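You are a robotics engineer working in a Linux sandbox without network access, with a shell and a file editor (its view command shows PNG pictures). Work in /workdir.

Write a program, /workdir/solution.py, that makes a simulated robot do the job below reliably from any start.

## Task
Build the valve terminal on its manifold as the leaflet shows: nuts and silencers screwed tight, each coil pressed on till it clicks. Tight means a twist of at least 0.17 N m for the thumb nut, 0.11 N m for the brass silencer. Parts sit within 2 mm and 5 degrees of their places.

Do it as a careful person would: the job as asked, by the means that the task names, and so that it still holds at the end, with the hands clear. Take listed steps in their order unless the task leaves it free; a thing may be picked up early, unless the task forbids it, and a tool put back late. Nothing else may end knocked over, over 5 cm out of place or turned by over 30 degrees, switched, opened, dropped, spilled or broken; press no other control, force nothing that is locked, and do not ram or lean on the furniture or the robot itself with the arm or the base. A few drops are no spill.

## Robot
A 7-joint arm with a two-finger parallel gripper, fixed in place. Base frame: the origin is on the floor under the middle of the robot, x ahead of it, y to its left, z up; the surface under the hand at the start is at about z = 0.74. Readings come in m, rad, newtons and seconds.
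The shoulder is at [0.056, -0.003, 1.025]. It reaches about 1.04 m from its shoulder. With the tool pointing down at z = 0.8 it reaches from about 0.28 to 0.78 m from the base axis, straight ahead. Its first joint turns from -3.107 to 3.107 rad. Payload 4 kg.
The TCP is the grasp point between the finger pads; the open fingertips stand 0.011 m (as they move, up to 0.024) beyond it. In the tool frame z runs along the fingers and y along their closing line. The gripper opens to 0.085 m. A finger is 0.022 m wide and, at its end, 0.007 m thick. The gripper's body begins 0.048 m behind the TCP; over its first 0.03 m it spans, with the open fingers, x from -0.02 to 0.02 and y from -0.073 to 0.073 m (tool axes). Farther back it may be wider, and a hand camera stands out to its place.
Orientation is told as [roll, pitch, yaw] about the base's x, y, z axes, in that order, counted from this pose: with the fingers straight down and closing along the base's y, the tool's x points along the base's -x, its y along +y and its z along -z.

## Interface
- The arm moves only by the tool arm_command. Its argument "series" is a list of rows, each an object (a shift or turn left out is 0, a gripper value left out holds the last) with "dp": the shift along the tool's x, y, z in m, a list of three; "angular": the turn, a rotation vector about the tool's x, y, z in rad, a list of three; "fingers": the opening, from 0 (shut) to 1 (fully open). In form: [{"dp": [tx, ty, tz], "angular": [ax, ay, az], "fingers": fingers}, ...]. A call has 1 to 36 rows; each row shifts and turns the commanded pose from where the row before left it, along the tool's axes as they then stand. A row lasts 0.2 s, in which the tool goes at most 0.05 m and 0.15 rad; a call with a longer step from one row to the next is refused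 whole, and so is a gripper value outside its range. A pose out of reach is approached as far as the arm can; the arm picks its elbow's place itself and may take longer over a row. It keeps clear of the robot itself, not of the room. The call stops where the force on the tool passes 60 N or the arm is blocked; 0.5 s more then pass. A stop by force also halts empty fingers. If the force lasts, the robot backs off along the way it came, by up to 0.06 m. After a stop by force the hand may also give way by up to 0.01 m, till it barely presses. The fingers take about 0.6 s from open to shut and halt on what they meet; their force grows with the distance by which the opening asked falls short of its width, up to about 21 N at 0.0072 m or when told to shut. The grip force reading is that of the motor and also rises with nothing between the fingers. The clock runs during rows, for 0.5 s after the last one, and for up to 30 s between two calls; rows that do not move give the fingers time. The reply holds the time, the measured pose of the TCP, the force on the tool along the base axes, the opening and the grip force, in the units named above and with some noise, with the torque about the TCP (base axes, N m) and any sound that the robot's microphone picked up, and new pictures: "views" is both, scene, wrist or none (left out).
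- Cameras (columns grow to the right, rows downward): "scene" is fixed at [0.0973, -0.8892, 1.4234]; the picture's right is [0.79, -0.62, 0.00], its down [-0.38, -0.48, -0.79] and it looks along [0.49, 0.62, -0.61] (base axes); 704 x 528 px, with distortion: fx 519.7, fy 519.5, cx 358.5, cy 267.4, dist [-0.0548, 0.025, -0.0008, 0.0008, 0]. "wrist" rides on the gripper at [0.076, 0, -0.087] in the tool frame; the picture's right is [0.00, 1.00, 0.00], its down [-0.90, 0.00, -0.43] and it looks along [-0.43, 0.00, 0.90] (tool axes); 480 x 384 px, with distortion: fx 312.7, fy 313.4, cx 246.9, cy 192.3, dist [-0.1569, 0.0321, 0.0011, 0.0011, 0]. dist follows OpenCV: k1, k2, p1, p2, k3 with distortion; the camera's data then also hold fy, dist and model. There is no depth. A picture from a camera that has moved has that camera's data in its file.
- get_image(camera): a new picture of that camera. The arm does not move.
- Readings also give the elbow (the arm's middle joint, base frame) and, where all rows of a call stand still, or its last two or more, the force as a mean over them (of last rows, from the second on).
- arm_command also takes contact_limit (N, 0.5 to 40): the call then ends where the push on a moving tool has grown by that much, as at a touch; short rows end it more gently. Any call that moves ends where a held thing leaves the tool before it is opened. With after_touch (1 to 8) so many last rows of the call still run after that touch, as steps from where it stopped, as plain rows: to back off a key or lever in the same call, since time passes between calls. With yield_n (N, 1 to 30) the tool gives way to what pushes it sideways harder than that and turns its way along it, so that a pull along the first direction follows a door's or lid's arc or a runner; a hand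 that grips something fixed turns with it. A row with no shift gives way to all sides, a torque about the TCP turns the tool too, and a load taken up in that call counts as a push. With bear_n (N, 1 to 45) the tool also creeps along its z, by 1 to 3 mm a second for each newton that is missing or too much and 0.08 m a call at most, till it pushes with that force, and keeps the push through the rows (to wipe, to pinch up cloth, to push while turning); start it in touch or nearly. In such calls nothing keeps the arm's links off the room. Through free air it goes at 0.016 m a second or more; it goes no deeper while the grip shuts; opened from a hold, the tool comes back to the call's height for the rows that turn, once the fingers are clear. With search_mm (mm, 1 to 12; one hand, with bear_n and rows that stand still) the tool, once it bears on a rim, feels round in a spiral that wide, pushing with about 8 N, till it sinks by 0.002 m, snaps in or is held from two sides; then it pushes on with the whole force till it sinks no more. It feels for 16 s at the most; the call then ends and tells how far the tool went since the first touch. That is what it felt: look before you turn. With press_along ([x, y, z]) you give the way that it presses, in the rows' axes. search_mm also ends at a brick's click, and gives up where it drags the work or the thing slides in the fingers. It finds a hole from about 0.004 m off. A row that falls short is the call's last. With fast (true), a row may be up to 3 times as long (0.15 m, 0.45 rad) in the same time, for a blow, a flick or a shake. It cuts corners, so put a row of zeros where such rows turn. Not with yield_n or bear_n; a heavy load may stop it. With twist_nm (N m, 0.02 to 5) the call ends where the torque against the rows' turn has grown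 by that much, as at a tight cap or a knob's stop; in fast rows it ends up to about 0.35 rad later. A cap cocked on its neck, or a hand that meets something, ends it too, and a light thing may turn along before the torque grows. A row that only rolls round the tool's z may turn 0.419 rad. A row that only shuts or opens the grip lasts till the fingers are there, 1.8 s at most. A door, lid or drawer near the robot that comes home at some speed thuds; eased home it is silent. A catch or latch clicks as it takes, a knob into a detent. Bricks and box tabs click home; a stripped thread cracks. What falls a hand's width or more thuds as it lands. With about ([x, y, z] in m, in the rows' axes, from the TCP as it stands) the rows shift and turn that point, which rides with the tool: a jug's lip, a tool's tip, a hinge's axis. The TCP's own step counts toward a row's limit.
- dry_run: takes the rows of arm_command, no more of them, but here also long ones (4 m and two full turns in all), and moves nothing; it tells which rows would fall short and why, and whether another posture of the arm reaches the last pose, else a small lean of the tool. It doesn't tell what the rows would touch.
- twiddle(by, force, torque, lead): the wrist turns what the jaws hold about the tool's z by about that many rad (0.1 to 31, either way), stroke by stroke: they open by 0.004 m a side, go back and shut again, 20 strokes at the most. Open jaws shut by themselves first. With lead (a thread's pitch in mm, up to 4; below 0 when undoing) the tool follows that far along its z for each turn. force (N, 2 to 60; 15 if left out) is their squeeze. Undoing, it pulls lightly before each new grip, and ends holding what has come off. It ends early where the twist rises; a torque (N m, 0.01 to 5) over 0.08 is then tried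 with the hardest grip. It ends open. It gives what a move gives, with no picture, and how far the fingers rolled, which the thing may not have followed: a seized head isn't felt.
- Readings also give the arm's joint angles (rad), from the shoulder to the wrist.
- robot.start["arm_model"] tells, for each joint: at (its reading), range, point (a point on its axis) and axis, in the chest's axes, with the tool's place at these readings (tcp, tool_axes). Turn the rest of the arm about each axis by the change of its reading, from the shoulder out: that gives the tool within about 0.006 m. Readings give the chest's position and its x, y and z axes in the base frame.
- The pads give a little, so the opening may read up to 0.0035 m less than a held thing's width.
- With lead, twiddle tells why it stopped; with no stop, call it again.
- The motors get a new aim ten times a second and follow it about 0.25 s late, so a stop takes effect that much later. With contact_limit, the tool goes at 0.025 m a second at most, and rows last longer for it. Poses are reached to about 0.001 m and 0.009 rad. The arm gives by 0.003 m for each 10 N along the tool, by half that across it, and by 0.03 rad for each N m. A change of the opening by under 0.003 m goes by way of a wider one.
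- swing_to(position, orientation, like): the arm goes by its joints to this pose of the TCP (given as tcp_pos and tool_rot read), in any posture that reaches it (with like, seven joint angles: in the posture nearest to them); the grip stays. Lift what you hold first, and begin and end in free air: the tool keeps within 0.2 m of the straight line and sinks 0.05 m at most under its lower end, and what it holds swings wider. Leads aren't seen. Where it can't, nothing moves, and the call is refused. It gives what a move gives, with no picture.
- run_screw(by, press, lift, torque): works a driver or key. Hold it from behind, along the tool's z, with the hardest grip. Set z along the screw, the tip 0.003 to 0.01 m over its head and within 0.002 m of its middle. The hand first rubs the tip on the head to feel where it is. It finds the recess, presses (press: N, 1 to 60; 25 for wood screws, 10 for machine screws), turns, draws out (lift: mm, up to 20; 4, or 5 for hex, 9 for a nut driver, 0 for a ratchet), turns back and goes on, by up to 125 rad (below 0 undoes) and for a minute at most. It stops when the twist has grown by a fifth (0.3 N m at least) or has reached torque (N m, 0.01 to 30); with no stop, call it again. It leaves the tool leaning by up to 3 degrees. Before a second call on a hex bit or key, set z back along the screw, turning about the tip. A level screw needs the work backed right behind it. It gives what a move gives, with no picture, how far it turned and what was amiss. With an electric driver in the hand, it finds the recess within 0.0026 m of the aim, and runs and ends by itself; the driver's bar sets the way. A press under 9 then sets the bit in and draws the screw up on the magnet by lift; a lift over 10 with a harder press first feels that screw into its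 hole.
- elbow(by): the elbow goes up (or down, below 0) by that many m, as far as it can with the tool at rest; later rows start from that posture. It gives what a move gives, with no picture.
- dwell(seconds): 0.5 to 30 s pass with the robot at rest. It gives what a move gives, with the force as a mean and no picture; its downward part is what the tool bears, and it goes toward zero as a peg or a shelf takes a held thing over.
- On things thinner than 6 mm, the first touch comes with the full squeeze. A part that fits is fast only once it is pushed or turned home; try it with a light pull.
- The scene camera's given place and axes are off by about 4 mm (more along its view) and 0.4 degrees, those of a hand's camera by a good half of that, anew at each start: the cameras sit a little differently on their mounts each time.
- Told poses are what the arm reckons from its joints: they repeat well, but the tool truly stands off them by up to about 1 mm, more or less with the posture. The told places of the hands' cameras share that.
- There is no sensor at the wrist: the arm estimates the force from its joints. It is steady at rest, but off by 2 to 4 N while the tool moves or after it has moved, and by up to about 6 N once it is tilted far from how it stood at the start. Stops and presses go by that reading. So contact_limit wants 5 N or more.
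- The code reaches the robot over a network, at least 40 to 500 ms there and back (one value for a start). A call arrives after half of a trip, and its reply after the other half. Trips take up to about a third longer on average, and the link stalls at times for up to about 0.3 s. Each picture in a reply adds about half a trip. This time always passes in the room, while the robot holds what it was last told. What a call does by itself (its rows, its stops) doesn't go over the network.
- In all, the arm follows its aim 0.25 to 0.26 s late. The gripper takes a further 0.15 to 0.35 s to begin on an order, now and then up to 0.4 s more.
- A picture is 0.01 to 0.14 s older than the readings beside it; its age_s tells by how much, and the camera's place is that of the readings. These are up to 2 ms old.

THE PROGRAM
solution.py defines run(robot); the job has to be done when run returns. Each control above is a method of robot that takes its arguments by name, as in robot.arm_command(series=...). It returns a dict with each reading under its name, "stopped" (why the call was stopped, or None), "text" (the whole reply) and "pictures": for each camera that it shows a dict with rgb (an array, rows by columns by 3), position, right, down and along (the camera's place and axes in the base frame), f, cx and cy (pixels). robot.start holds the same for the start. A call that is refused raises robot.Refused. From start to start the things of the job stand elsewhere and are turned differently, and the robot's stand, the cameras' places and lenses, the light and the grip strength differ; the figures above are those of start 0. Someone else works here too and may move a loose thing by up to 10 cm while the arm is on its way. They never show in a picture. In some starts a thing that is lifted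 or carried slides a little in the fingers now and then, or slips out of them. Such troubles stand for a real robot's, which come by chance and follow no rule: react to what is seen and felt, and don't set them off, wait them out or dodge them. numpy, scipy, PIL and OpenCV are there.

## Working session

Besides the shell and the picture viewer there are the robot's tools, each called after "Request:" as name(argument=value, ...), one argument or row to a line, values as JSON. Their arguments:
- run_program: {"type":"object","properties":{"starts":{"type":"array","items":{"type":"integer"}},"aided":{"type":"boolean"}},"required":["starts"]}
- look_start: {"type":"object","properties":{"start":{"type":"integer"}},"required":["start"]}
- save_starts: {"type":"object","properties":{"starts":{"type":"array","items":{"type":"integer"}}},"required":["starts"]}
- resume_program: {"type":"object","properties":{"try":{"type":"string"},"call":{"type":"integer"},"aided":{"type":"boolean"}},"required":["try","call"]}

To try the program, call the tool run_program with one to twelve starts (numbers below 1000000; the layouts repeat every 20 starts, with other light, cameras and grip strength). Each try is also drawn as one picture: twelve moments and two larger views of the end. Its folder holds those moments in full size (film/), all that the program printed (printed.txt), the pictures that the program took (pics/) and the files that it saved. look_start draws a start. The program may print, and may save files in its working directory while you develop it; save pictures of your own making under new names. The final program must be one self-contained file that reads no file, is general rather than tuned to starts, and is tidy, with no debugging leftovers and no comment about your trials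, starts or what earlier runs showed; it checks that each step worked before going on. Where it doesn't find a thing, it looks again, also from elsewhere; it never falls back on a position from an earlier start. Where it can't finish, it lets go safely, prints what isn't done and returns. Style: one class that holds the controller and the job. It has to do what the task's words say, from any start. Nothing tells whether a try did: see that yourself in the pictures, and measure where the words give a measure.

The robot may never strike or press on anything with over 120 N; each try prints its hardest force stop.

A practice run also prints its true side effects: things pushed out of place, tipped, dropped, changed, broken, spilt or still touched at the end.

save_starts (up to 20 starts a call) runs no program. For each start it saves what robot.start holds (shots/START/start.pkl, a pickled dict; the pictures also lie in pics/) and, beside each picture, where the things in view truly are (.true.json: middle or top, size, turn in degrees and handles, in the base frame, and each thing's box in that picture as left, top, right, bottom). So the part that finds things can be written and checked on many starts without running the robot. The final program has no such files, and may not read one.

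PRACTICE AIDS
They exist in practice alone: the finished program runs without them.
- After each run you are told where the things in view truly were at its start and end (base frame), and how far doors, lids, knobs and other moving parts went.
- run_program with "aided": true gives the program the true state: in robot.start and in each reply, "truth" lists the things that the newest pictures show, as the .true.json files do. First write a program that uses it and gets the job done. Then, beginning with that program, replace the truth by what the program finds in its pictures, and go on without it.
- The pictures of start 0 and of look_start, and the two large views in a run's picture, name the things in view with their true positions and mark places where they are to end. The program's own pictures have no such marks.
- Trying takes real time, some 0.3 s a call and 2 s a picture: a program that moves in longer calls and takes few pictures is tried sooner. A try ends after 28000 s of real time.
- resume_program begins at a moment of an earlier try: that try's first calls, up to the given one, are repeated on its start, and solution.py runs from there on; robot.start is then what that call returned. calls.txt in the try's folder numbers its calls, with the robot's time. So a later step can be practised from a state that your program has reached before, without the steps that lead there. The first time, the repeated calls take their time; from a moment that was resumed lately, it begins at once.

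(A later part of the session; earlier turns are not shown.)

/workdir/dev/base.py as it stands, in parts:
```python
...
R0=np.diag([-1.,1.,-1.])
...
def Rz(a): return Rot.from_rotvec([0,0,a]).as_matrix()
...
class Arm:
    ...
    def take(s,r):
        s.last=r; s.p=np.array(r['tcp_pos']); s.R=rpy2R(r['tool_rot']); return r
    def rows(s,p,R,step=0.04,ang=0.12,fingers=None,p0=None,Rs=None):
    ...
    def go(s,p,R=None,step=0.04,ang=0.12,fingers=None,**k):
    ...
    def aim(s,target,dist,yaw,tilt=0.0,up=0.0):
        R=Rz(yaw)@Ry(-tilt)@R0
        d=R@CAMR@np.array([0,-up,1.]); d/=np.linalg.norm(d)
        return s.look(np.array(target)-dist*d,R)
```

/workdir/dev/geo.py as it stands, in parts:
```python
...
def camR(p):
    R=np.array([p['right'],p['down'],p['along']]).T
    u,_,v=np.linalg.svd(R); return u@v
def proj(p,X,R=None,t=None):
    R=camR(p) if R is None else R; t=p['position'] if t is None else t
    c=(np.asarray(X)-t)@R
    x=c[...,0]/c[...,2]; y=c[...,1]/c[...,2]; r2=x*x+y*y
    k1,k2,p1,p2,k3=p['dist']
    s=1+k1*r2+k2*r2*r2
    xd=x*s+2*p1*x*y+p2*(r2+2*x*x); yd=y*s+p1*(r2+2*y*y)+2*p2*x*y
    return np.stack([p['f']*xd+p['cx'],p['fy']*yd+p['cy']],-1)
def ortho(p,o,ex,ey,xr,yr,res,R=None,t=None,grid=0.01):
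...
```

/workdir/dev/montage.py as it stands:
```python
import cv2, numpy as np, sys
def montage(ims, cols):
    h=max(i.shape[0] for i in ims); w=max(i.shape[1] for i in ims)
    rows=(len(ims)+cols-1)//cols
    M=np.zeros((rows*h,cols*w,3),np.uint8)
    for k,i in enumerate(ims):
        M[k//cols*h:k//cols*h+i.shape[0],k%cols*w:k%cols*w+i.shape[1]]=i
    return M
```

View /workdir/dev/a.png

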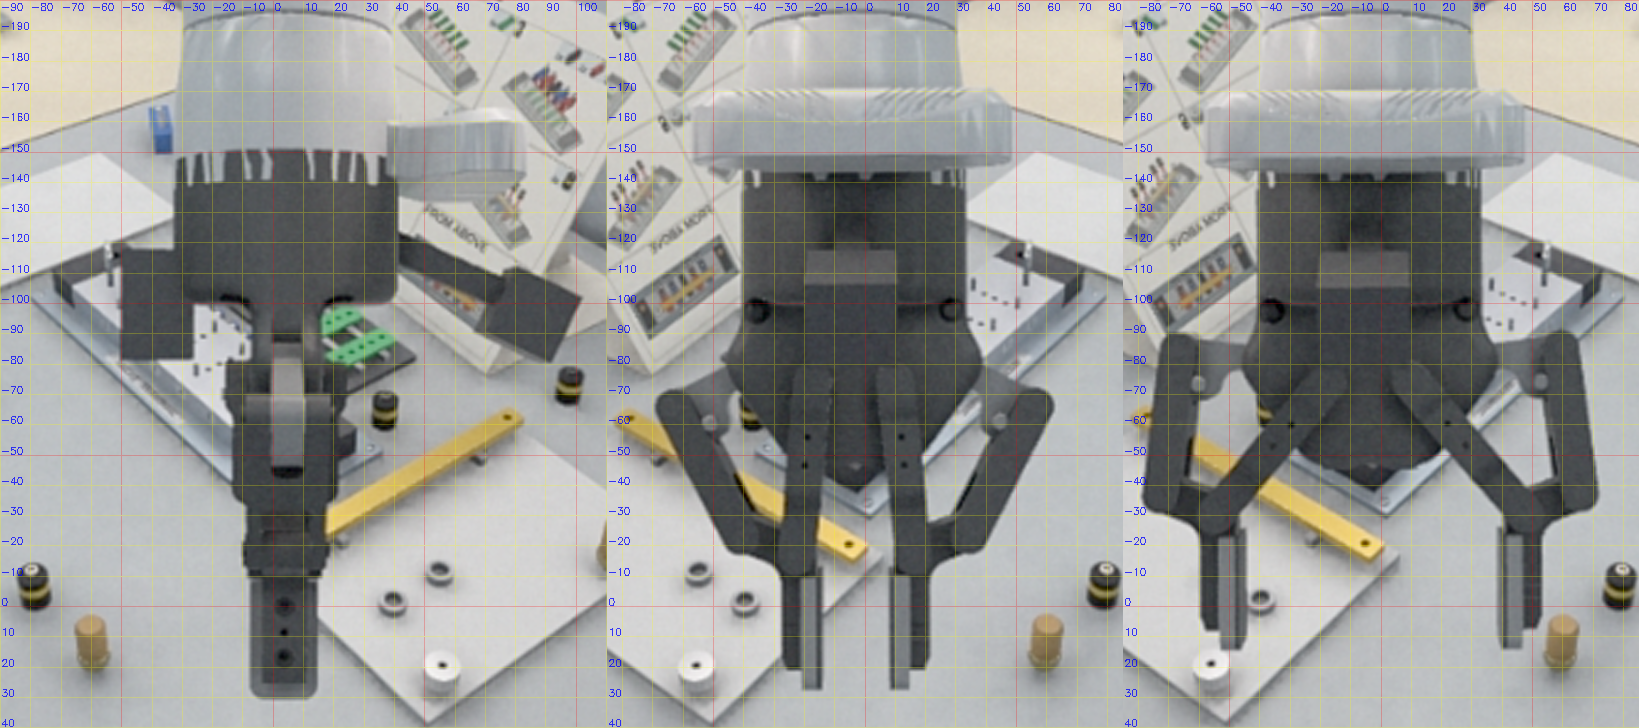

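```bash
cd /workdir; cat > dev/ba.py <<'E'
import sys; sys.path.insert(0,'dev')
from montage import *; from geo import *
from scipy.optimize import least_squares
def blobs(p):
    g=cv2.cvtColor(p['rgb'],cv2.COLOR_RGB2GRAY).astype(np.float32)
    bg=cv2.morphologyEx(g,cv2.MORPH_CLOSE,cv2.getStructuringElement(cv2.MORPH_ELLIPSE,(19,19)))
    d=1-g/np.maximum(bg,1)
    n,lab,st,c=cv2.connectedComponentsWithStats(((d>0.55)&(bg>60)).astype(np.uint8))
    out=[]
    for i in range(1,n):
        x,y,w,h,a=st[i]
        if a<6 or a>200 or a<0.55*w*h or max(w,h)>2*min(w,h): continue
        m=cv2.dilate((lab==i).astype(np.uint8),np.ones((3,3)))>0
        wgt=np.clip(d-0.15,0,0.55)*m; yy,xx=np.nonzero(m); ww=wgt[m]
        out.append([(xx*ww).sum()/ww.sum(),(yy*ww).sum()/ww.sum(),a])
    return np.array(out)
def model(q):
    x,y,z,a,pitch,sp=q
    P=np.array([[j*sp,i*pitch,0] for i in range(-2,3) for j in (-1,0,1)])
    return Rot.from_rotvec([0,0,a]).apply(P)+[x,y,z]
def cam(p,h):
    R=camR(p); return R@Rot.from_rotvec(h[3:6]).as_matrix(), p['position']+R@h[:3]
if __name__=='__main__':
    L,S=pickle.load(open('runs/004_start0/ex2.pkl','rb'))
    B=[blobs(l[2]) for l in L]
    # coarse search
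    best=None
    for z in np.arange(0.765,0.79,0.003):
      for x in np.arange(0.555,0.585,0.002):
        for y in np.arange(-0.19,-0.17,0.002):
          for pitch in (0.036,0.038,0.040):
            q=[x,y,z,0,pitch,0.011]; s=0
            for l,b in zip(L,B):
                uv=proj(l[2],model(q)); dd=np.linalg.norm(uv[:,None]-b[None,:,:2],axis=2).min(1); s+=np.minimum(dd,10).sum()
            if best is None or s<best[0]: best=(s,q)
    print(best); v=np.r_[best[1],np.zeros(6),0,0,0,0]
    def pp(l,v):
        p=dict(l[2]); p['f']*=1+v[12]; p['fy']*=1+v[12]; p['cx']+=v[13];p['cy']+=v[14]; p['dist']=p['dist']+[v[15],0,0,0,0]
        return proj(p,model(v[:6]),*cam(p,v[6:12]))
    for free in (12,12,12,16):
        M=[]
        for l,b in zip(L,B):
            uv=pp(l,v); dd=np.linalg.norm(uv[:,None]-b[None,:,:2],axis=2); ok=dd.min(1)<7
            M.append((ok,b[dd.argmin(1)][ok,:2]))
        f=lambda w:np.concatenate([(pp(l,np.r_[w,v[free:]])[ok]-m).ravel() for l,(ok,m) in zip(L,M)])
        s=least_squares(f,v[:free],loss='soft_l1',f_scale=0.5,x_scale='jac'); v[:free]=s.x
        print(v*1000,np.sqrt(np.mean(s.fun**2)),len(s.fun))
        if free==12: v12=v.copy()
    v=v12
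    for l,(ok,m) in zip(L,M):
        e=pp(l,v)[ok]-m; print(ok.sum(),e.mean(0),e.std(0))
    pickle.dump(v,open('dev/cal0.pkl','wb'))
E
python3 dev/ba.py
```

```text
(np.float64(509.20951735458), [np.float64(0.561), np.float64(-0.19), np.float64(0.777), 0, 0.038, 0.011])
[ 560.4476 -190.5363  775.4641   -1.9963   38.072    11.0191   -0.4926   -1.1773    4.0241   -0.972     3.4111    0.7609    0.        0.        0.
    0.    ] 0.22223819152446922 320
[ 560.4476 -190.5363  775.4641   -1.9963   38.072    11.0191   -0.4926   -1.1773    4.0241   -0.972     3.4111    0.7609    0.        0.        0.
    0.    ] 0.22223819152446922 320
[ 560.4476 -190.5363  775.4641   -1.9963   38.072    11.0191   -0.4926   -1.1773    4.0241   -0.972     3.4111    0.7609    0.        0.        0.
    0.    ] 0.22223819152446922 320
[  560.4508  -190.5449   775.254     -2.1549    38.0699    11.0231    -0.5714    -1.3573     4.3395     2.5235    -2.0755     0.7128    -0.6855 -1865.4055
 -1251.4964     1.3322] 0.210580413860753 320
15 [-0.2087  0.2283] [0.046  0.1179]
12 [-0.1007 -0.1319] [0.1124 0.1399]
13 [-0.1266  0.0796] [0.1361 0.0891]
15 [0.1757 0.0696] [0.0454 0.0769]
15 [ 0.0914 -0.2823] [0.0772 0.1898]
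6 [ 0.5292 -0.4663] [0.0667 0.0302]
15 [0.1125 0.1796] [0.0529 0.0972]
15 [-0.1111  0.2374] [0.0621 0.099 ]
15 [-0.256  -0.0347] [0.1047 0.081 ]
15 [-0.1081 -0.1187] [0.1079 0.0454]
9 [0.102 0.221] [0.0541 0.0935]
15 [ 0.3251 -0.2273] [0.0664 0.0972]
```

```bash
cd /workdir; cat > dev/tri.py <<'E'
import sys; sys.path.insert(0,'dev')
from ba import *
L,S=pickle.load(open('runs/004_start0/ex2.pkl','rb'))
L1=pickle.load(open('runs/003_start0/ex1.pkl','rb'))
v=pickle.load(open('dev/cal0.pkl','rb'))
O=v[:3]; RM=Rot.from_rotvec([0,0,v[3]]).as_matrix()
def view(l,o,ex,ey,xr,yr,res,grid=0.01,gamma=0.7):
    p=dict(l[2]); p['rgb']=(255*(p['rgb']/255.)**gamma).astype(np.uint8)
    return ortho(p,O+RM@np.array(o,float),RM@np.array(ex,float),RM@np.array(ey,float),xr,yr,res,*cam(p,v[6:12]),grid=grid)
E
python3 -c "
import sys; sys.path.insert(0,'dev')
from tri import *
a=view(L[2],[0,0,0],[0,1,0],[1,0,0],(-0.185,-0.02),(-0.06,0.06),0.00022)
b=view(L[6],[0,0,0],[0,1,0],[1,0,0],(-0.185,-0.02),(-0.06,0.06),0.00022)
c=view(L[3],[0,0,-0.030],[0,1,0],[1,0,0],(-0.19,0.19),(-0.07,0.20),0.0005)
d=view(L[0],[-0.008,0,0],[0,1,0],[0,0,-1],(0.03,0.14),(-0.07,0.02),0.0002)
cv2.imwrite('dev/a.png',montage([a,b,c,d],2))
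"; python3 -c "
import json
for s in range(20):
    print(s,sorted(set(t['foot_top_z'][0] for t in json.load(open(f'/workdir/shots/{s}/pics/000_scene.true.json'))['things'])),end='; ')
"
```

```text
0 [0.74, 0.748, 0.756, 0.758]; 1 [0.736, 0.74, 0.748, 0.756, 0.758]; 2 [0.74, 0.748, 0.756, 0.758]; 3 [0.735, 0.736, 0.74, 0.748, 0.756, 0.758]; 4 [0.74, 0.748, 0.756, 0.758]; 5 [0.74, 0.748, 0.756, 0.758]; 6 [0.736, 0.74, 0.748, 0.756, 0.758]; 7 [0.74, 0.756, 0.758]; 8 [0.74, 0.748, 0.756, 0.758]; 9 [0.74, 0.748, 0.756, 0.758]; 10 [0.74, 0.748, 0.756, 0.758]; 11 [0.736, 0.74, 0.756, 0.758]; 12 [0.74, 0.748, 0.756, 0.758]; 13 [0.74, 0.748, 0.756, 0.758]; 14 [0.736, 0.74, 0.748, 0.756, 0.758]; 15 [0.74, 0.748, 0.756, 0.758]; 16 [0.74, 0.748, 0.756, 0.758]; 17 [0.74, 0.748, 0.756, 0.758]; 18 [0.74, 0.748, 0.756, 0.758]; 19 [0.736, 0.74, 0.748, 0.756, 0.758]; 
```

View /workdir/dev/a.png

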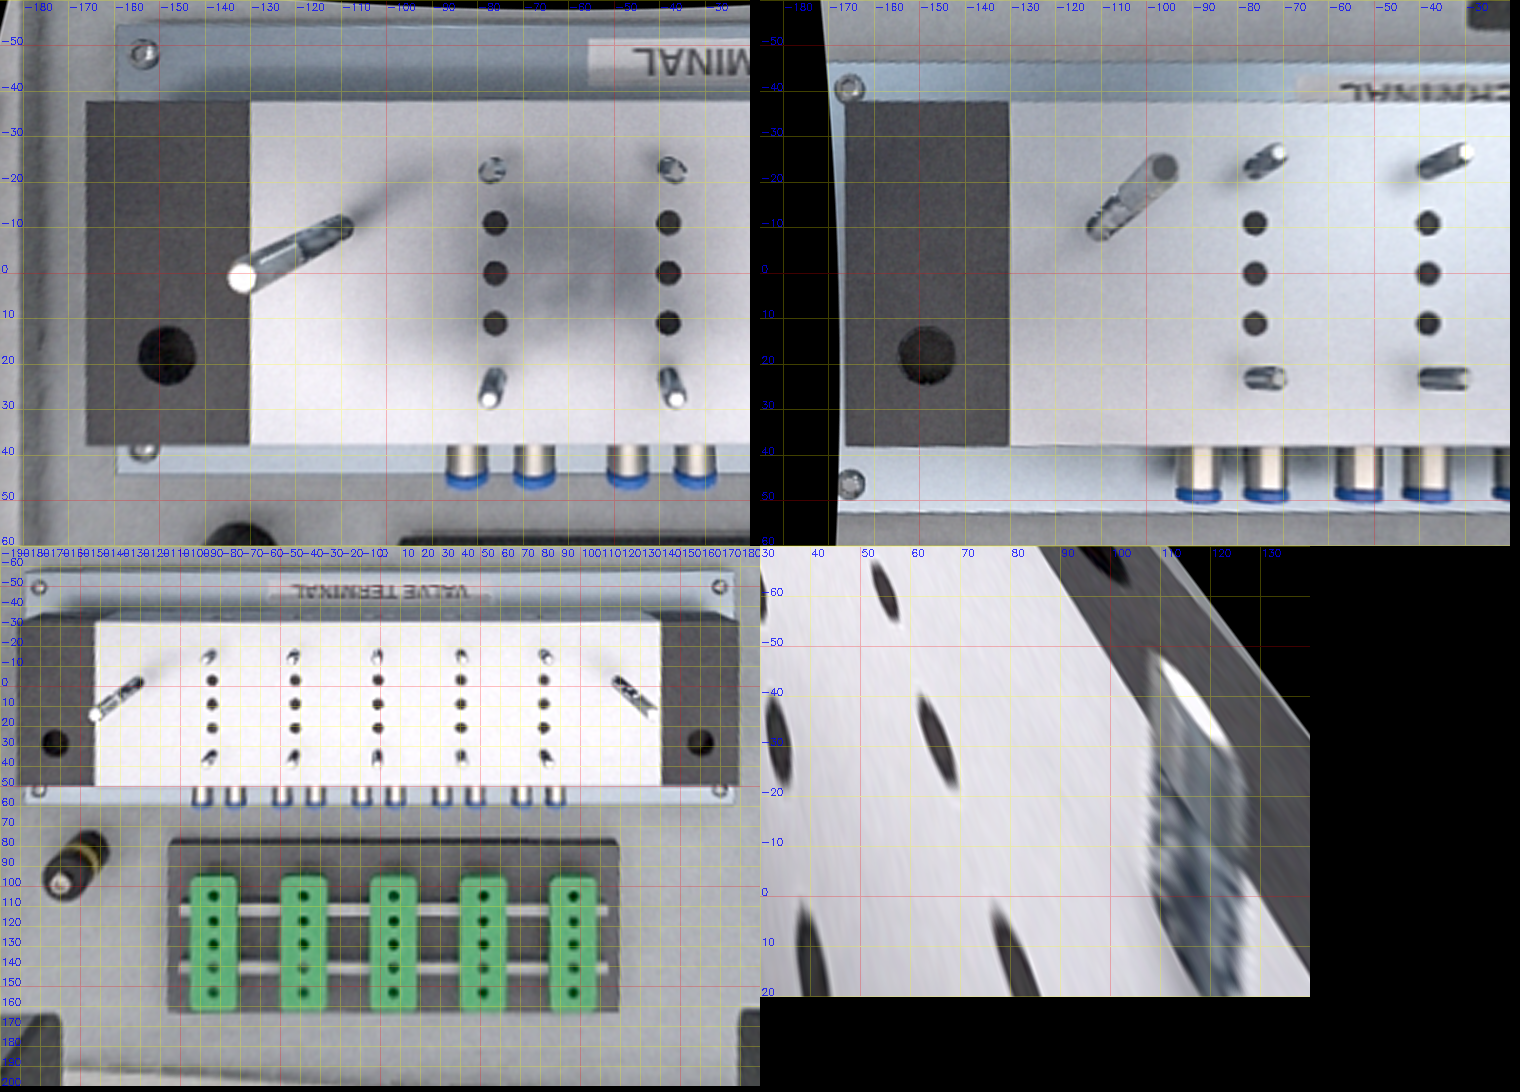

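```bash
cd /workdir; cat > dev/ex3.py <<'E'
def run(robot):
    a=Arm(robot)
    np.set_printoptions(precision=4,suppress=True)
    p0=robot.start['tcp_pos']
    if abs(p0[0]-0.3187)<0.002: T=[(0.476,-0.151,0.752),(0.47,-0.058,0.751)]; M=(0.58,0.215)
    elif abs(p0[0]-0.448)<0.002: T=[(0.455,-0.10,0.752)]; M=(0.56,0.11)
    else: T=[(0.423,-0.131,0.749)]; M=(0.56,0.16)
    a.go([0.45,0.0,1.0],Rz(-0.8)@R0)
    for yaw in (-0.8,-2.0,-3.1):
        a.aim([M[0],M[1],0.776],0.22,yaw,0.35 if yaw>-1 else 0,0.1)
    a.go([0.45,0.0,1.0],Rz(-3.1)@R0)
    for t in T:
        for k,yaw in enumerate((-3.1,-4.7,-3.1,-1.57,-0.5,-1.57)):
            a.go(np.array(t)+[0,0,0.12],Rz(yaw)@R0)
            if k in (2,5): continue
            r=a.aim(t,0.15,yaw,0.55,0.25); print(a.p,a.last['stopped'])
            a.go(np.array(t)+[0,0,0.12],Rz(yaw)@R0)
    print([(t['name'],t['centre'],t['size'],t['tilt'],t['yaw']) for t in r['truth']])
    pickle.dump(a.log,open('ex3.pkl','wb'))
E
cat dev/base.py dev/ex3.py > solution.py
```

```text
(no output)
```

Request:
run_program(
  starts=[11,16,2],
  aided=true,
)

```text
start 11: the program ran to its end; ended at 88 s after 44 calls; force stops 0; side effects: none; picture: runs/005_start11/film.png
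truly, at the start (base frame, m): seal plate middle [0.68, 0.275, 0.758], turned -86.0 degrees; seal plate middle [0.683, 0.232, 0.758], turned -86.0 degrees; seal plate middle [0.686, 0.189, 0.758], turned -86.0 degrees; seal plate middle [0.689, 0.146, 0.758], turned -86.0 degrees; seal plate middle [0.692, 0.103, 0.758], turned -86.0 degrees; blue valve middle [0.615, 0.609, 0.768], turned -67.0 degrees; red valve middle [0.697, 0.377, 0.763], turned 180.0 degrees; blanking block middle [0.455, 0.279, 0.753], turned 108.0 degrees; blue valve middle [0.482, 0.397, 0.768], turned -114.0 degrees; red valve middle [0.816, 0.452, 0.763], turned 5.0 degrees; clamp bar middle [0.615, -0.006, 0.762], turned 0.0 degrees; thumb nut middle [0.476, -0.151, 0.752], turned 92.0 degrees; thumb nut middle [0.405, 0.185, 0.749], turned 133.0 degrees; solenoid coil middle [0.476, 0.231, 0.751], turned 71.0 degrees; solenoid coil middle [0.488, 0.154, 0.751], turned -90.0 degrees; solenoid coil middle [0.47, -0.058, 0.751], turned 90.0 degrees
truly, at the end (base frame, m): blue valve middle [0.615, 0.609, 0.768], turned -67.0 degrees; red valve middle [0.697, 0.377, 0.763], turned 180.0 degrees; blanking block middle [0.455, 0.279, 0.753], turned 108.0 degrees; red valve middle [0.816, 0.452, 0.763], turned 5.0 degrees; clamp bar middle [0.615, -0.006, 0.762], turned 0.0 degrees; thumb nut middle [0.476, -0.151, 0.752], turned 92.0 degrees; thumb nut middle [0.405, 0.185, 0.749], turned 133.0 degrees; solenoid coil middle [0.476, 0.231, 0.751], turned 71.0 degrees; solenoid coil middle [0.488, 0.154, 0.751], turned -90.0 degrees; solenoid coil middle [0.47, -0.058, 0.751], turned 90.0 degrees; solenoid coil middle [0.692, 0.046, 0.753], turned -175.0 degrees; brass silencer middle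 [0.777, -0.078, 0.761], turned 43.0 degrees; brass silencer middle [0.603, -0.044, 0.769], turned 23.0 degrees; fittings board middle [0.615, -0.074, 0.749], turned -90.0 degrees; bumper ring middle [0.517, -0.295, 0.752], turned -90.0 degrees; magnet ring middle [0.587, -0.295, 0.752], turned -90.0 degrees
[ 0.4684 -0.1511  0.826 ] None
[ 0.4763 -0.1434  0.8277] None
[ 0.476  -0.1593  0.827 ] None
[ 0.4834 -0.154   0.8274] None
[ 0.4627 -0.0588  0.8267] None
[ 0.4698 -0.0503  0.8255] None
[ 0.4697 -0.0661  0.8258] None
[ 0.477  -0.0616  0.826 ] None
[('seal plate', [0.68, 0.275, 0.758], [0.022, 0.064, 0.004], 0, -86.0), ('seal plate', [0.683, 0.232, 0.758], [0.022, 0.064, 0.004], 0, -86.0), ('seal plate', [0.686, 0.189, 0.758], [0.022, 0.064, 0.004], 0, -86.0), ('seal plate', [0.689, 0.146, 0.758], [0.022, 0.064, 0.004], 0, -86.0), ('seal plate', [0.692, 0.103, 0.758], [0.022, 0.064, 0.004], 0, -86.0), ('blue valve', [0.615, 0.609, 0.768], [0.022, 0.064, 0.046], 10, -67.0), ('red valve', [0.697, 0.377, 0.763], [0.022, 0.064, 0.046], 0, 180.0), ('blanking block', [0.455, 0.279, 0.753], [0.022, 0.064, 0.026], 0, 108.0), ('blue valve', [0.482, 0.397, 0.768], [0.022, 0.064, 0.046], 9, -114.0), ('red valve', [0.816, 0.452, 0.763], [0.022, 0.064, 0.046], 0, 5.0), ('clamp bar', [0.615, -0.006, 0.762], [0.242, 0.018, 0.008], 0, 0.0), ('thumb nut', [0.476, -0.151, 0.752], [0.024, 0.024, 0.018], 90, 92.0), ('thumb nut', [0.405, 0.185, 0.749], [0.024, 0.024, 0.018], 0, 133.0), ('solenoid coil', [0.476, 0.231, 0.751], [0.022, 0.022, 0.027], 88, 71.0), ('solenoid coil', [0.488, 0.154, 0.751], [0.022, 0.022, 0.027], 88, -90.0), ('solenoid coil', [0.47, -0.058, 0.751], [0.022, 0.022, 0.027], 88, 90.0)]

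start 16: the program ran to its end; ended at 41 s after 26 calls; force stops 0; side effects: none; picture: runs/005_start16/film.png
truly, at the start (base frame, m): seal plate middle [0.679, 0.171, 0.758], turned -90.0 degrees; seal plate middle [0.679, 0.128, 0.758], turned -90.0 degrees; seal plate middle [0.679, 0.085, 0.758], turned -90.0 degrees; seal plate middle [0.679, 0.042, 0.758], turned -90.0 degrees; seal plate middle [0.679, -0.001, 0.758], turned -90.0 degrees; blue valve middle [0.526, 0.479, 0.771], turned -93.0 degrees; red valve middle [0.375, 0.088, 0.763], turned 16.0 degrees; blanking block middle [0.524, 0.419, 0.761], turned 168.0 degrees; blue valve middle [0.696, 0.288, 0.763], turned 115.0 degrees; red valve middle [0.46, 0.378, 0.771], turned -172.0 degrees; clamp bar middle [0.595, -0.112, 0.762], turned 0.0 degrees; thumb nut middle [0.764, -0.191, 0.749], turned -17.0 degrees; thumb nut middle [0.387, -0.258, 0.749], turned -46.0 degrees; solenoid coil middle [0.849, -0.16, 0.753], turned 40.0 degrees; solenoid coil middle [0.41, -0.187, 0.753], turned -41.0 degrees; solenoid coil middle [0.69, -0.064, 0.753], turned -173.0 degrees
truly, at the end (base frame, m): seal plate middle [0.679, 0.171, 0.758], turned -90.0 degrees; seal plate middle [0.679, 0.128, 0.758], turned -90.0 degrees; seal plate middle [0.679, 0.085, 0.758], turned -90.0 degrees; seal plate middle [0.679, 0.042, 0.758], turned -90.0 degrees; seal plate middle [0.679, -0.001, 0.758], turned -90.0 degrees; blue valve middle [0.526, 0.479, 0.771], turned -93.0 degrees; red valve middle [0.375, 0.088, 0.763], turned 16.0 degrees; blanking block middle [0.524, 0.419, 0.761], turned 168.0 degrees; blue valve middle [0.696, 0.288, 0.763], turned 115.0 degrees; red valve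 middle [0.46, 0.378, 0.771], turned -172.0 degrees; clamp bar middle [0.595, -0.112, 0.762], turned 0.0 degrees; thumb nut middle [0.764, -0.191, 0.749], turned -17.0 degrees; thumb nut middle [0.387, -0.258, 0.749], turned -46.0 degrees; solenoid coil middle [0.849, -0.16, 0.753], turned 40.0 degrees; solenoid coil middle [0.41, -0.187, 0.753], turned -41.0 degrees; solenoid coil middle [0.69, -0.064, 0.753], turned -173.0 degrees
[0.5075 0.0948 0.9167] None
[ 0.4552 -0.0927  0.8278] None
[ 0.4548 -0.1081  0.8269] None
[ 0.4619 -0.1032  0.8278] None
[('seal plate', [0.679, 0.171, 0.758], [0.022, 0.064, 0.004], 0, -90.0), ('seal plate', [0.679, 0.128, 0.758], [0.022, 0.064, 0.004], 0, -90.0), ('seal plate', [0.679, 0.085, 0.758], [0.022, 0.064, 0.004], 0, -90.0), ('seal plate', [0.679, 0.042, 0.758], [0.022, 0.064, 0.004], 0, -90.0), ('seal plate', [0.679, -0.001, 0.758], [0.022, 0.064, 0.004], 0, -90.0), ('blue valve', [0.526, 0.479, 0.771], [0.022, 0.064, 0.046], 0, -93.0), ('red valve', [0.375, 0.088, 0.763], [0.022, 0.064, 0.046], 0, 16.0), ('blanking block', [0.524, 0.419, 0.761], [0.022, 0.064, 0.026], 0, 168.0), ('blue valve', [0.696, 0.288, 0.763], [0.022, 0.064, 0.046], 0, 115.0), ('red valve', [0.46, 0.378, 0.771], [0.022, 0.064, 0.046], 0, -172.0), ('clamp bar', [0.595, -0.112, 0.762], [0.242, 0.018, 0.008], 0, 0.0), ('thumb nut', [0.764, -0.191, 0.749], [0.024, 0.024, 0.018], 0, -17.0), ('thumb nut', [0.387, -0.258, 0.749], [0.024, 0.024, 0.018], 0, -46.0), ('solenoid coil', [0.849, -0.16, 0.753], [0.022, 0.022, 0.027], 0, 40.0), ('solenoid coil', [0.41, -0.187, 0.753], [0.022, 0.022, 0.027], 0, -41.0), ('solenoid coil', [0.69, -0.064, 0.753], [0.022, 0.022, 0.027], 0, -173.0)]

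start 2: the program ran to its end; ended at 43 s after 26 calls; force stops 0; side effects: none; picture: runs/005_start2/film.png
truly, at the start (base frame, m): seal plate middle [0.69, 0.222, 0.758], turned -92.0 degrees; seal plate middle [0.689, 0.179, 0.758], turned -92.0 degrees; seal plate middle [0.687, 0.136, 0.758], turned -92.0 degrees; seal plate middle [0.686, 0.093, 0.758], turned -92.0 degrees; seal plate middle [0.685, 0.05, 0.758], turned -92.0 degrees; blue valve middle [0.369, 0.383, 0.763], turned 143.0 degrees; red valve middle [0.712, 0.298, 0.763], turned 97.0 degrees; blanking block middle [0.504, 0.265, 0.761], turned 0.0 degrees; blue valve middle [0.437, 0.251, 0.763], turned 176.0 degrees; red valve middle [0.545, 0.532, 0.771], turned 68.0 degrees; clamp bar middle [0.595, -0.062, 0.762], turned 0.0 degrees; thumb nut middle [0.423, -0.131, 0.749], turned -4.0 degrees; thumb nut middle [0.728, -0.022, 0.749], turned 136.0 degrees; solenoid coil middle [0.385, -0.077, 0.753], turned -150.0 degrees; solenoid coil middle [0.474, -0.182, 0.761], turned 7.0 degrees; solenoid coil middle [0.616, 0.045, 0.761], turned -92.0 degrees
truly, at the end (base frame, m): seal plate middle [0.69, 0.222, 0.758], turned -92.0 degrees; seal plate middle [0.689, 0.179, 0.758], turned -92.0 degrees; seal plate middle [0.687, 0.136, 0.758], turned -92.0 degrees; seal plate middle [0.686, 0.093, 0.758], turned -92.0 degrees; seal plate middle [0.685, 0.05, 0.758], turned -92.0 degrees; blue valve middle [0.369, 0.383, 0.763], turned 143.0 degrees; red valve middle [0.712, 0.298, 0.763], turned 97.0 degrees; blanking block middle [0.504, 0.265, 0.761], turned 0.0 degrees; blue valve middle [0.437, 0.251, 0.763], turned 176.0 degrees; red valve middle [0.545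, 0.532, 0.771], turned 68.0 degrees; clamp bar middle [0.595, -0.062, 0.762], turned 0.0 degrees; thumb nut middle [0.423, -0.131, 0.749], turned -4.0 degrees; thumb nut middle [0.728, -0.022, 0.749], turned 136.0 degrees; solenoid coil middle [0.385, -0.077, 0.753], turned -150.0 degrees; solenoid coil middle [0.474, -0.182, 0.761], turned 7.0 degrees; solenoid coil middle [0.616, 0.045, 0.761], turned -92.0 degrees
[ 0.4148 -0.1312  0.8242] None
[ 0.423  -0.1227  0.8252] None
[ 0.4236 -0.1394  0.8244] None
[ 0.4301 -0.1348  0.8247] None
[('seal plate', [0.69, 0.222, 0.758], [0.022, 0.064, 0.004], 0, -92.0), ('seal plate', [0.689, 0.179, 0.758], [0.022, 0.064, 0.004], 0, -92.0), ('seal plate', [0.687, 0.136, 0.758], [0.022, 0.064, 0.004], 0, -92.0), ('seal plate', [0.686, 0.093, 0.758], [0.022, 0.064, 0.004], 0, -92.0), ('seal plate', [0.685, 0.05, 0.758], [0.022, 0.064, 0.004], 0, -92.0), ('blue valve', [0.369, 0.383, 0.763], [0.022, 0.064, 0.046], 0, 143.0), ('red valve', [0.712, 0.298, 0.763], [0.022, 0.064, 0.046], 0, 97.0), ('blanking block', [0.504, 0.265, 0.761], [0.022, 0.064, 0.026], 0, 0.0), ('blue valve', [0.437, 0.251, 0.763], [0.022, 0.064, 0.046], 0, 176.0), ('red valve', [0.545, 0.532, 0.771], [0.022, 0.064, 0.046], 0, 68.0), ('clamp bar', [0.595, -0.062, 0.762], [0.242, 0.018, 0.008], 0, 0.0), ('thumb nut', [0.423, -0.131, 0.749], [0.024, 0.024, 0.018], 180, -4.0), ('thumb nut', [0.728, -0.022, 0.749], [0.024, 0.024, 0.018], 0, 136.0), ('solenoid coil', [0.385, -0.077, 0.753], [0.022, 0.022, 0.027], 0, -150.0), ('solenoid coil', [0.474, -0.182, 0.761], [0.022, 0.022, 0.027], 0, 7.0), ('solenoid coil', [0.616, 0.045, 0.761], [0.022, 0.022, 0.027], 0, -92.0)]
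```

```bash
cd /workdir; python3 -c "
import sys; sys.path.insert(0,'dev')
from montage import *; from geo import *
ims=[]
for s in (11,16,2):
    L=pickle.load(open(f'runs/005_start{s}/ex3.pkl','rb'))
    for l in L[3:]:
        im=l[2]['rgb'][60:180,187:307,::-1]
        im=(255*(im/255.)**0.7).astype(np.uint8)
        ims.append(cv2.resize(im,None,fx=3,fy=3,interpolation=cv2.INTER_CUBIC))
cv2.imwrite('dev/a.png',montage(ims,4))
"; tail -22 runs/005_start11/calls.txt | head -0; head -12 runs/005_start11/calls.txt; head -3 runs/005_start16/printed.txt
```

```text
1 2.9 s arm_command
2 5.2 s arm_command
3 5.6 s get_image
4 8.7 s arm_command
5 9.1 s get_image
6 12.1 s arm_command
7 12.4 s get_image
8 14.9 s arm_command
9 17.6 s arm_command
10 20.2 s arm_command
11 20.5 s get_image
12 22.4 s arm_command
[0.5075 0.0948 0.9167] None
[ 0.4552 -0.0927  0.8278] None
[ 0.4548 -0.1081  0.8269] None
```

View /workdir/dev/a.png

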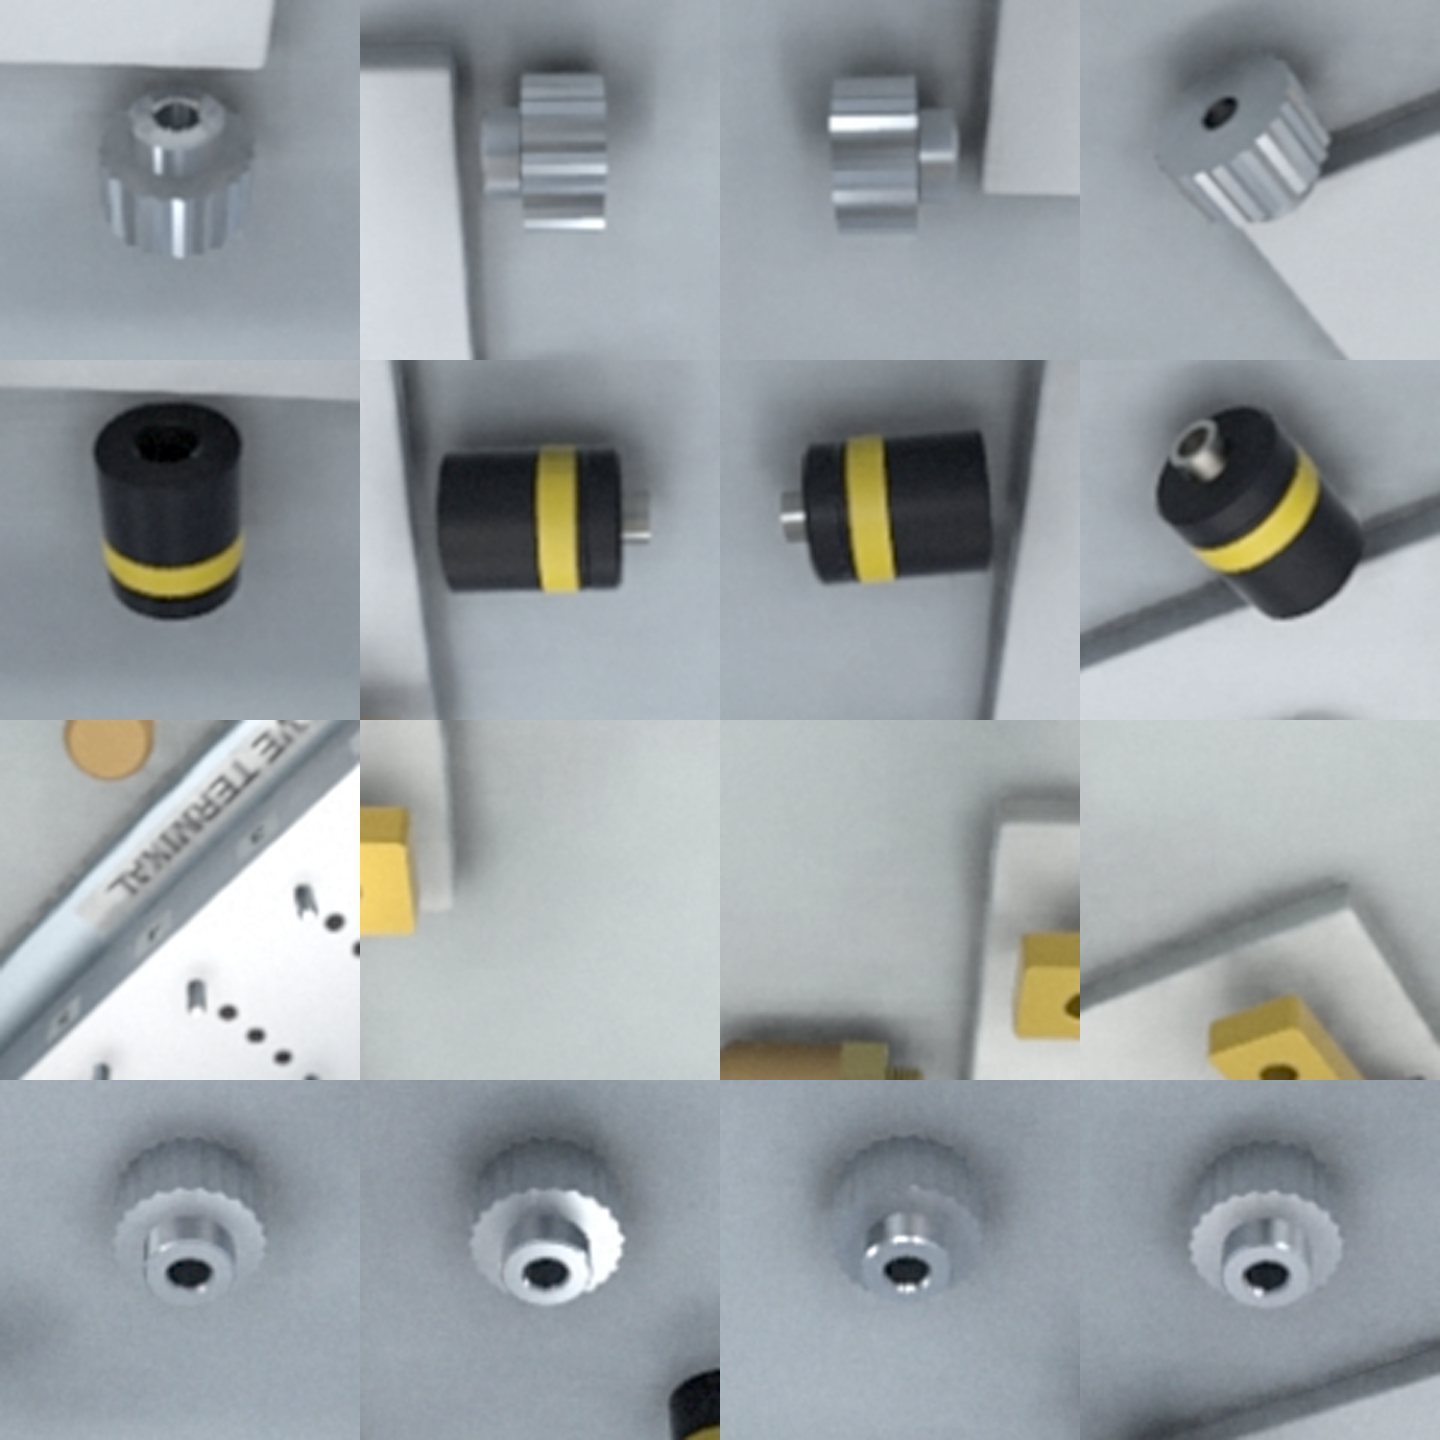

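```bash
cd /workdir; cat > dev/calib.py <<'E'
import sys; sys.path.insert(0,'dev')
from ba import *
def calib(L,guess):
    B=[blobs(l[2]) for l in L]
    best=None
    for x in guess[0]+np.arange(-0.03,0.03,0.002):
        for y in guess[1]+np.arange(-0.04,0.04,0.002):
          for a in np.arange(-0.08,0.081,0.04):
            q=[x,y,0.776,a,0.038,0.011]; s=0
            for l,b in zip(L,B):
                uv=proj(l[2],model(q)); dd=np.linalg.norm(uv[:,None]-b[None,:,:2],axis=2).min(1); s+=np.minimum(dd,10).sum()
            if best is None or s<best[0]: best=(s,q)
    v=np.r_[best[1][:4],np.zeros(6)]
    pp=lambda l,v: proj(l[2],model(np.r_[v[:4],0.038,0.011]),*cam(l[2],v[4:]))
    for it in range(3):
        M=[]
        for l,b in zip(L,B):
            uv=pp(l,v); dd=np.linalg.norm(uv[:,None]-b[None,:,:2],axis=2); ok=dd.min(1)<7
            M.append((ok,b[dd.argmin(1)][ok,:2]))
        f=lambda w:np.concatenate([(pp(l,w)[ok]-m).ravel() for l,(ok,m) in zip(L,M)]+[w[4:7]/0.003*0.5,w[7:]/0.004*0.5,[(w[2]-0.776)/0.001]])
        s=least_squares(f,v,loss='soft_l1',f_scale=0.5,x_scale='jac'); v=s.x
    print(v*1000,np.sqrt(np.mean(s.fun**2)),len(s.fun)); return v
E
python3 -c "
import sys; sys.path.insert(0,'dev')
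from calib import *
def V(l,v,o,ex,ey,xr,yr,res=0.00015):
    p=dict(l[2]); p['rgb']=(255*(p['rgb']/255.)**0.7).astype(np.uint8)
    return ortho(p,o,ex,ey,xr,yr,res,*cam(p,v[4:]),grid=0.005)
L=pickle.load(open('runs/005_start16/ex3.pkl','rb')); v=calib(L[:3],(0.56,0.09))
L2=pickle.load(open('runs/005_start11/ex3.pkl','rb')); v2=calib(L2[:3],(0.57,0.2))
import tri
ims=[V(L[5],v,[0.44,-0.135,0.749],[1,0,0],[0,-1,0],(-0.035,0.035),(-0.03,0.03)),V(L[4],v,[0.44,-0.135,0.749],[1,0,0],[0,-1,0],(-0.035,0.035),(-0.03,0.03)),
V(L2[4],v2,[0.476,-0.151,0.752],[1,0,0],[0,-1,0],(-0.02,0.02),(-0.02,0.02),0.0001),V(L2[8],v2,[0.47,-0.058,0.751],[1,0,0],[0,-1,0],(-0.022,0.022),(-0.02,0.02),0.0001)]
for z in (0.766,0.786):
  ims.append(V(tri.L1[-1],np.r_[0,0,0,0,tri.v[6:12]],[0.383,-0.09,z],[np.cos(4.1),np.sin(4.1),0],[np.sin(4.1),-np.cos(4.1),0],(-0.036,0.036),(-0.02,0.02)))
cv2.imwrite('dev/a.png',montage(ims,3))
"
```

```text
[560.7919 108.9038 775.9225  -5.5083   0.4804   2.7035  -3.5982  -1.1205   0.5123   0.1288] 0.11901642724300221 97
[560.1837 210.6126 775.7205  -1.3129  -0.1151   1.6265   1.2528  -0.9064   0.9235   0.3611] 0.0825847856009374 97
```

View /workdir/dev/a.png

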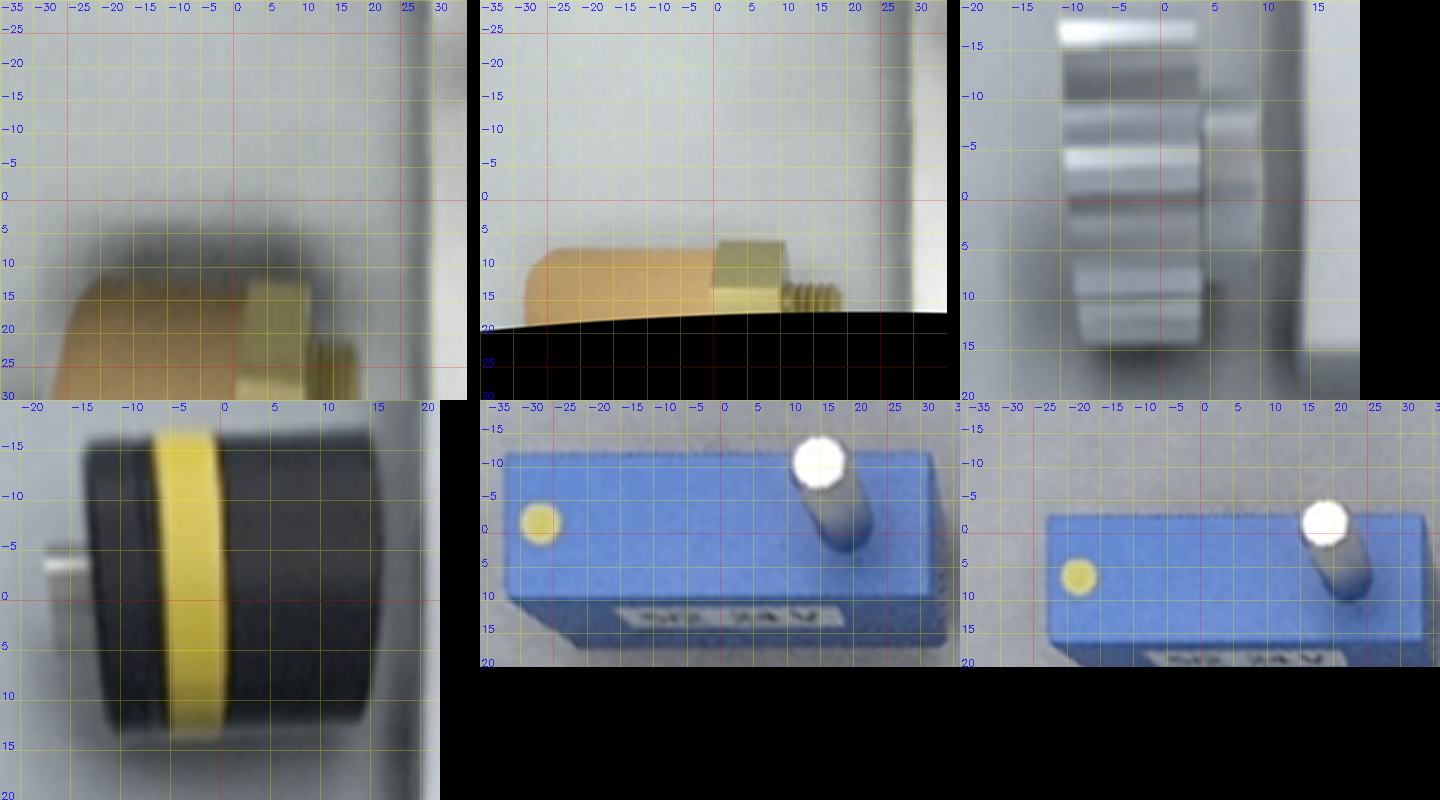

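```bash
cd /workdir
cat > dev/ex4.py <<'E'
def run(robot):
    a=Arm(robot); rng=np.random.default_rng(0)
    np.set_printoptions(precision=1,suppress=True)
    cp=a.p.copy(); cR=a.R.copy()
    def send(rows,tag,**k):
        nonlocal cp,cR
        for r in rows:
            cp=cp+cR@np.array(r.get('dp',[0,0,0])); cR=cR@Rot.from_rotvec(r.get('angular',[0,0,0])).as_matrix()
        a.take(robot.arm_command(series=rows,**k))
        print(tag,(a.p-cp)*1000,Rot.from_matrix(a.R@cR.T).as_rotvec()*1000,end=' | ')
    def mv(p,R,tag,step=0.04,**k): send(a.rows(p,R,step,0.12,None,cp,cR),tag,**k)
    R=Rz(1.57)@R0
    for i in range(12):
        t=np.array([0.56,-0.19+0.04*(i%3),0.90])+rng.normal(0,0.001,3)
        mv(t+[0.1,0,0.05],R,'a');mv(t+[0,0,0.02],R,'b')
        m=i//3
        if m==0:
            mv(t+[0,0,0.01],R,'d',0.005); mv(t,R,'d',0.002); mv(t-[0,0,0.005],R,'d',0.001)
        if m==1:
            mv(t+[0,0,0.01],R,'c',contact_limit=10); mv(t,R,'c',contact_limit=10); mv(t-[0,0,0.005],R,'c',contact_limit=10)
        if m==2:
            send([{}]*5,'z'); send([{}]*10,'z'); mv(t,R,'d',0.002)
        if m==3:
            pts=[0.002*(1-k/10)*np.array([np.cos(k*1.57),np.sin(k*1.57),0]) for k in range(11)]; pts=[np.zeros(3)]+pts
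            send([{'dp':(pts[k+1]-pts[k]).tolist()} for k in range(11)],'s'); mv(t+[0,0,0.01],R,'d',0.005); mv(t,R,'d',0.002)
        print()
E
cat dev/base.py dev/ex4.py > solution.py
```

```text
(no output)
```

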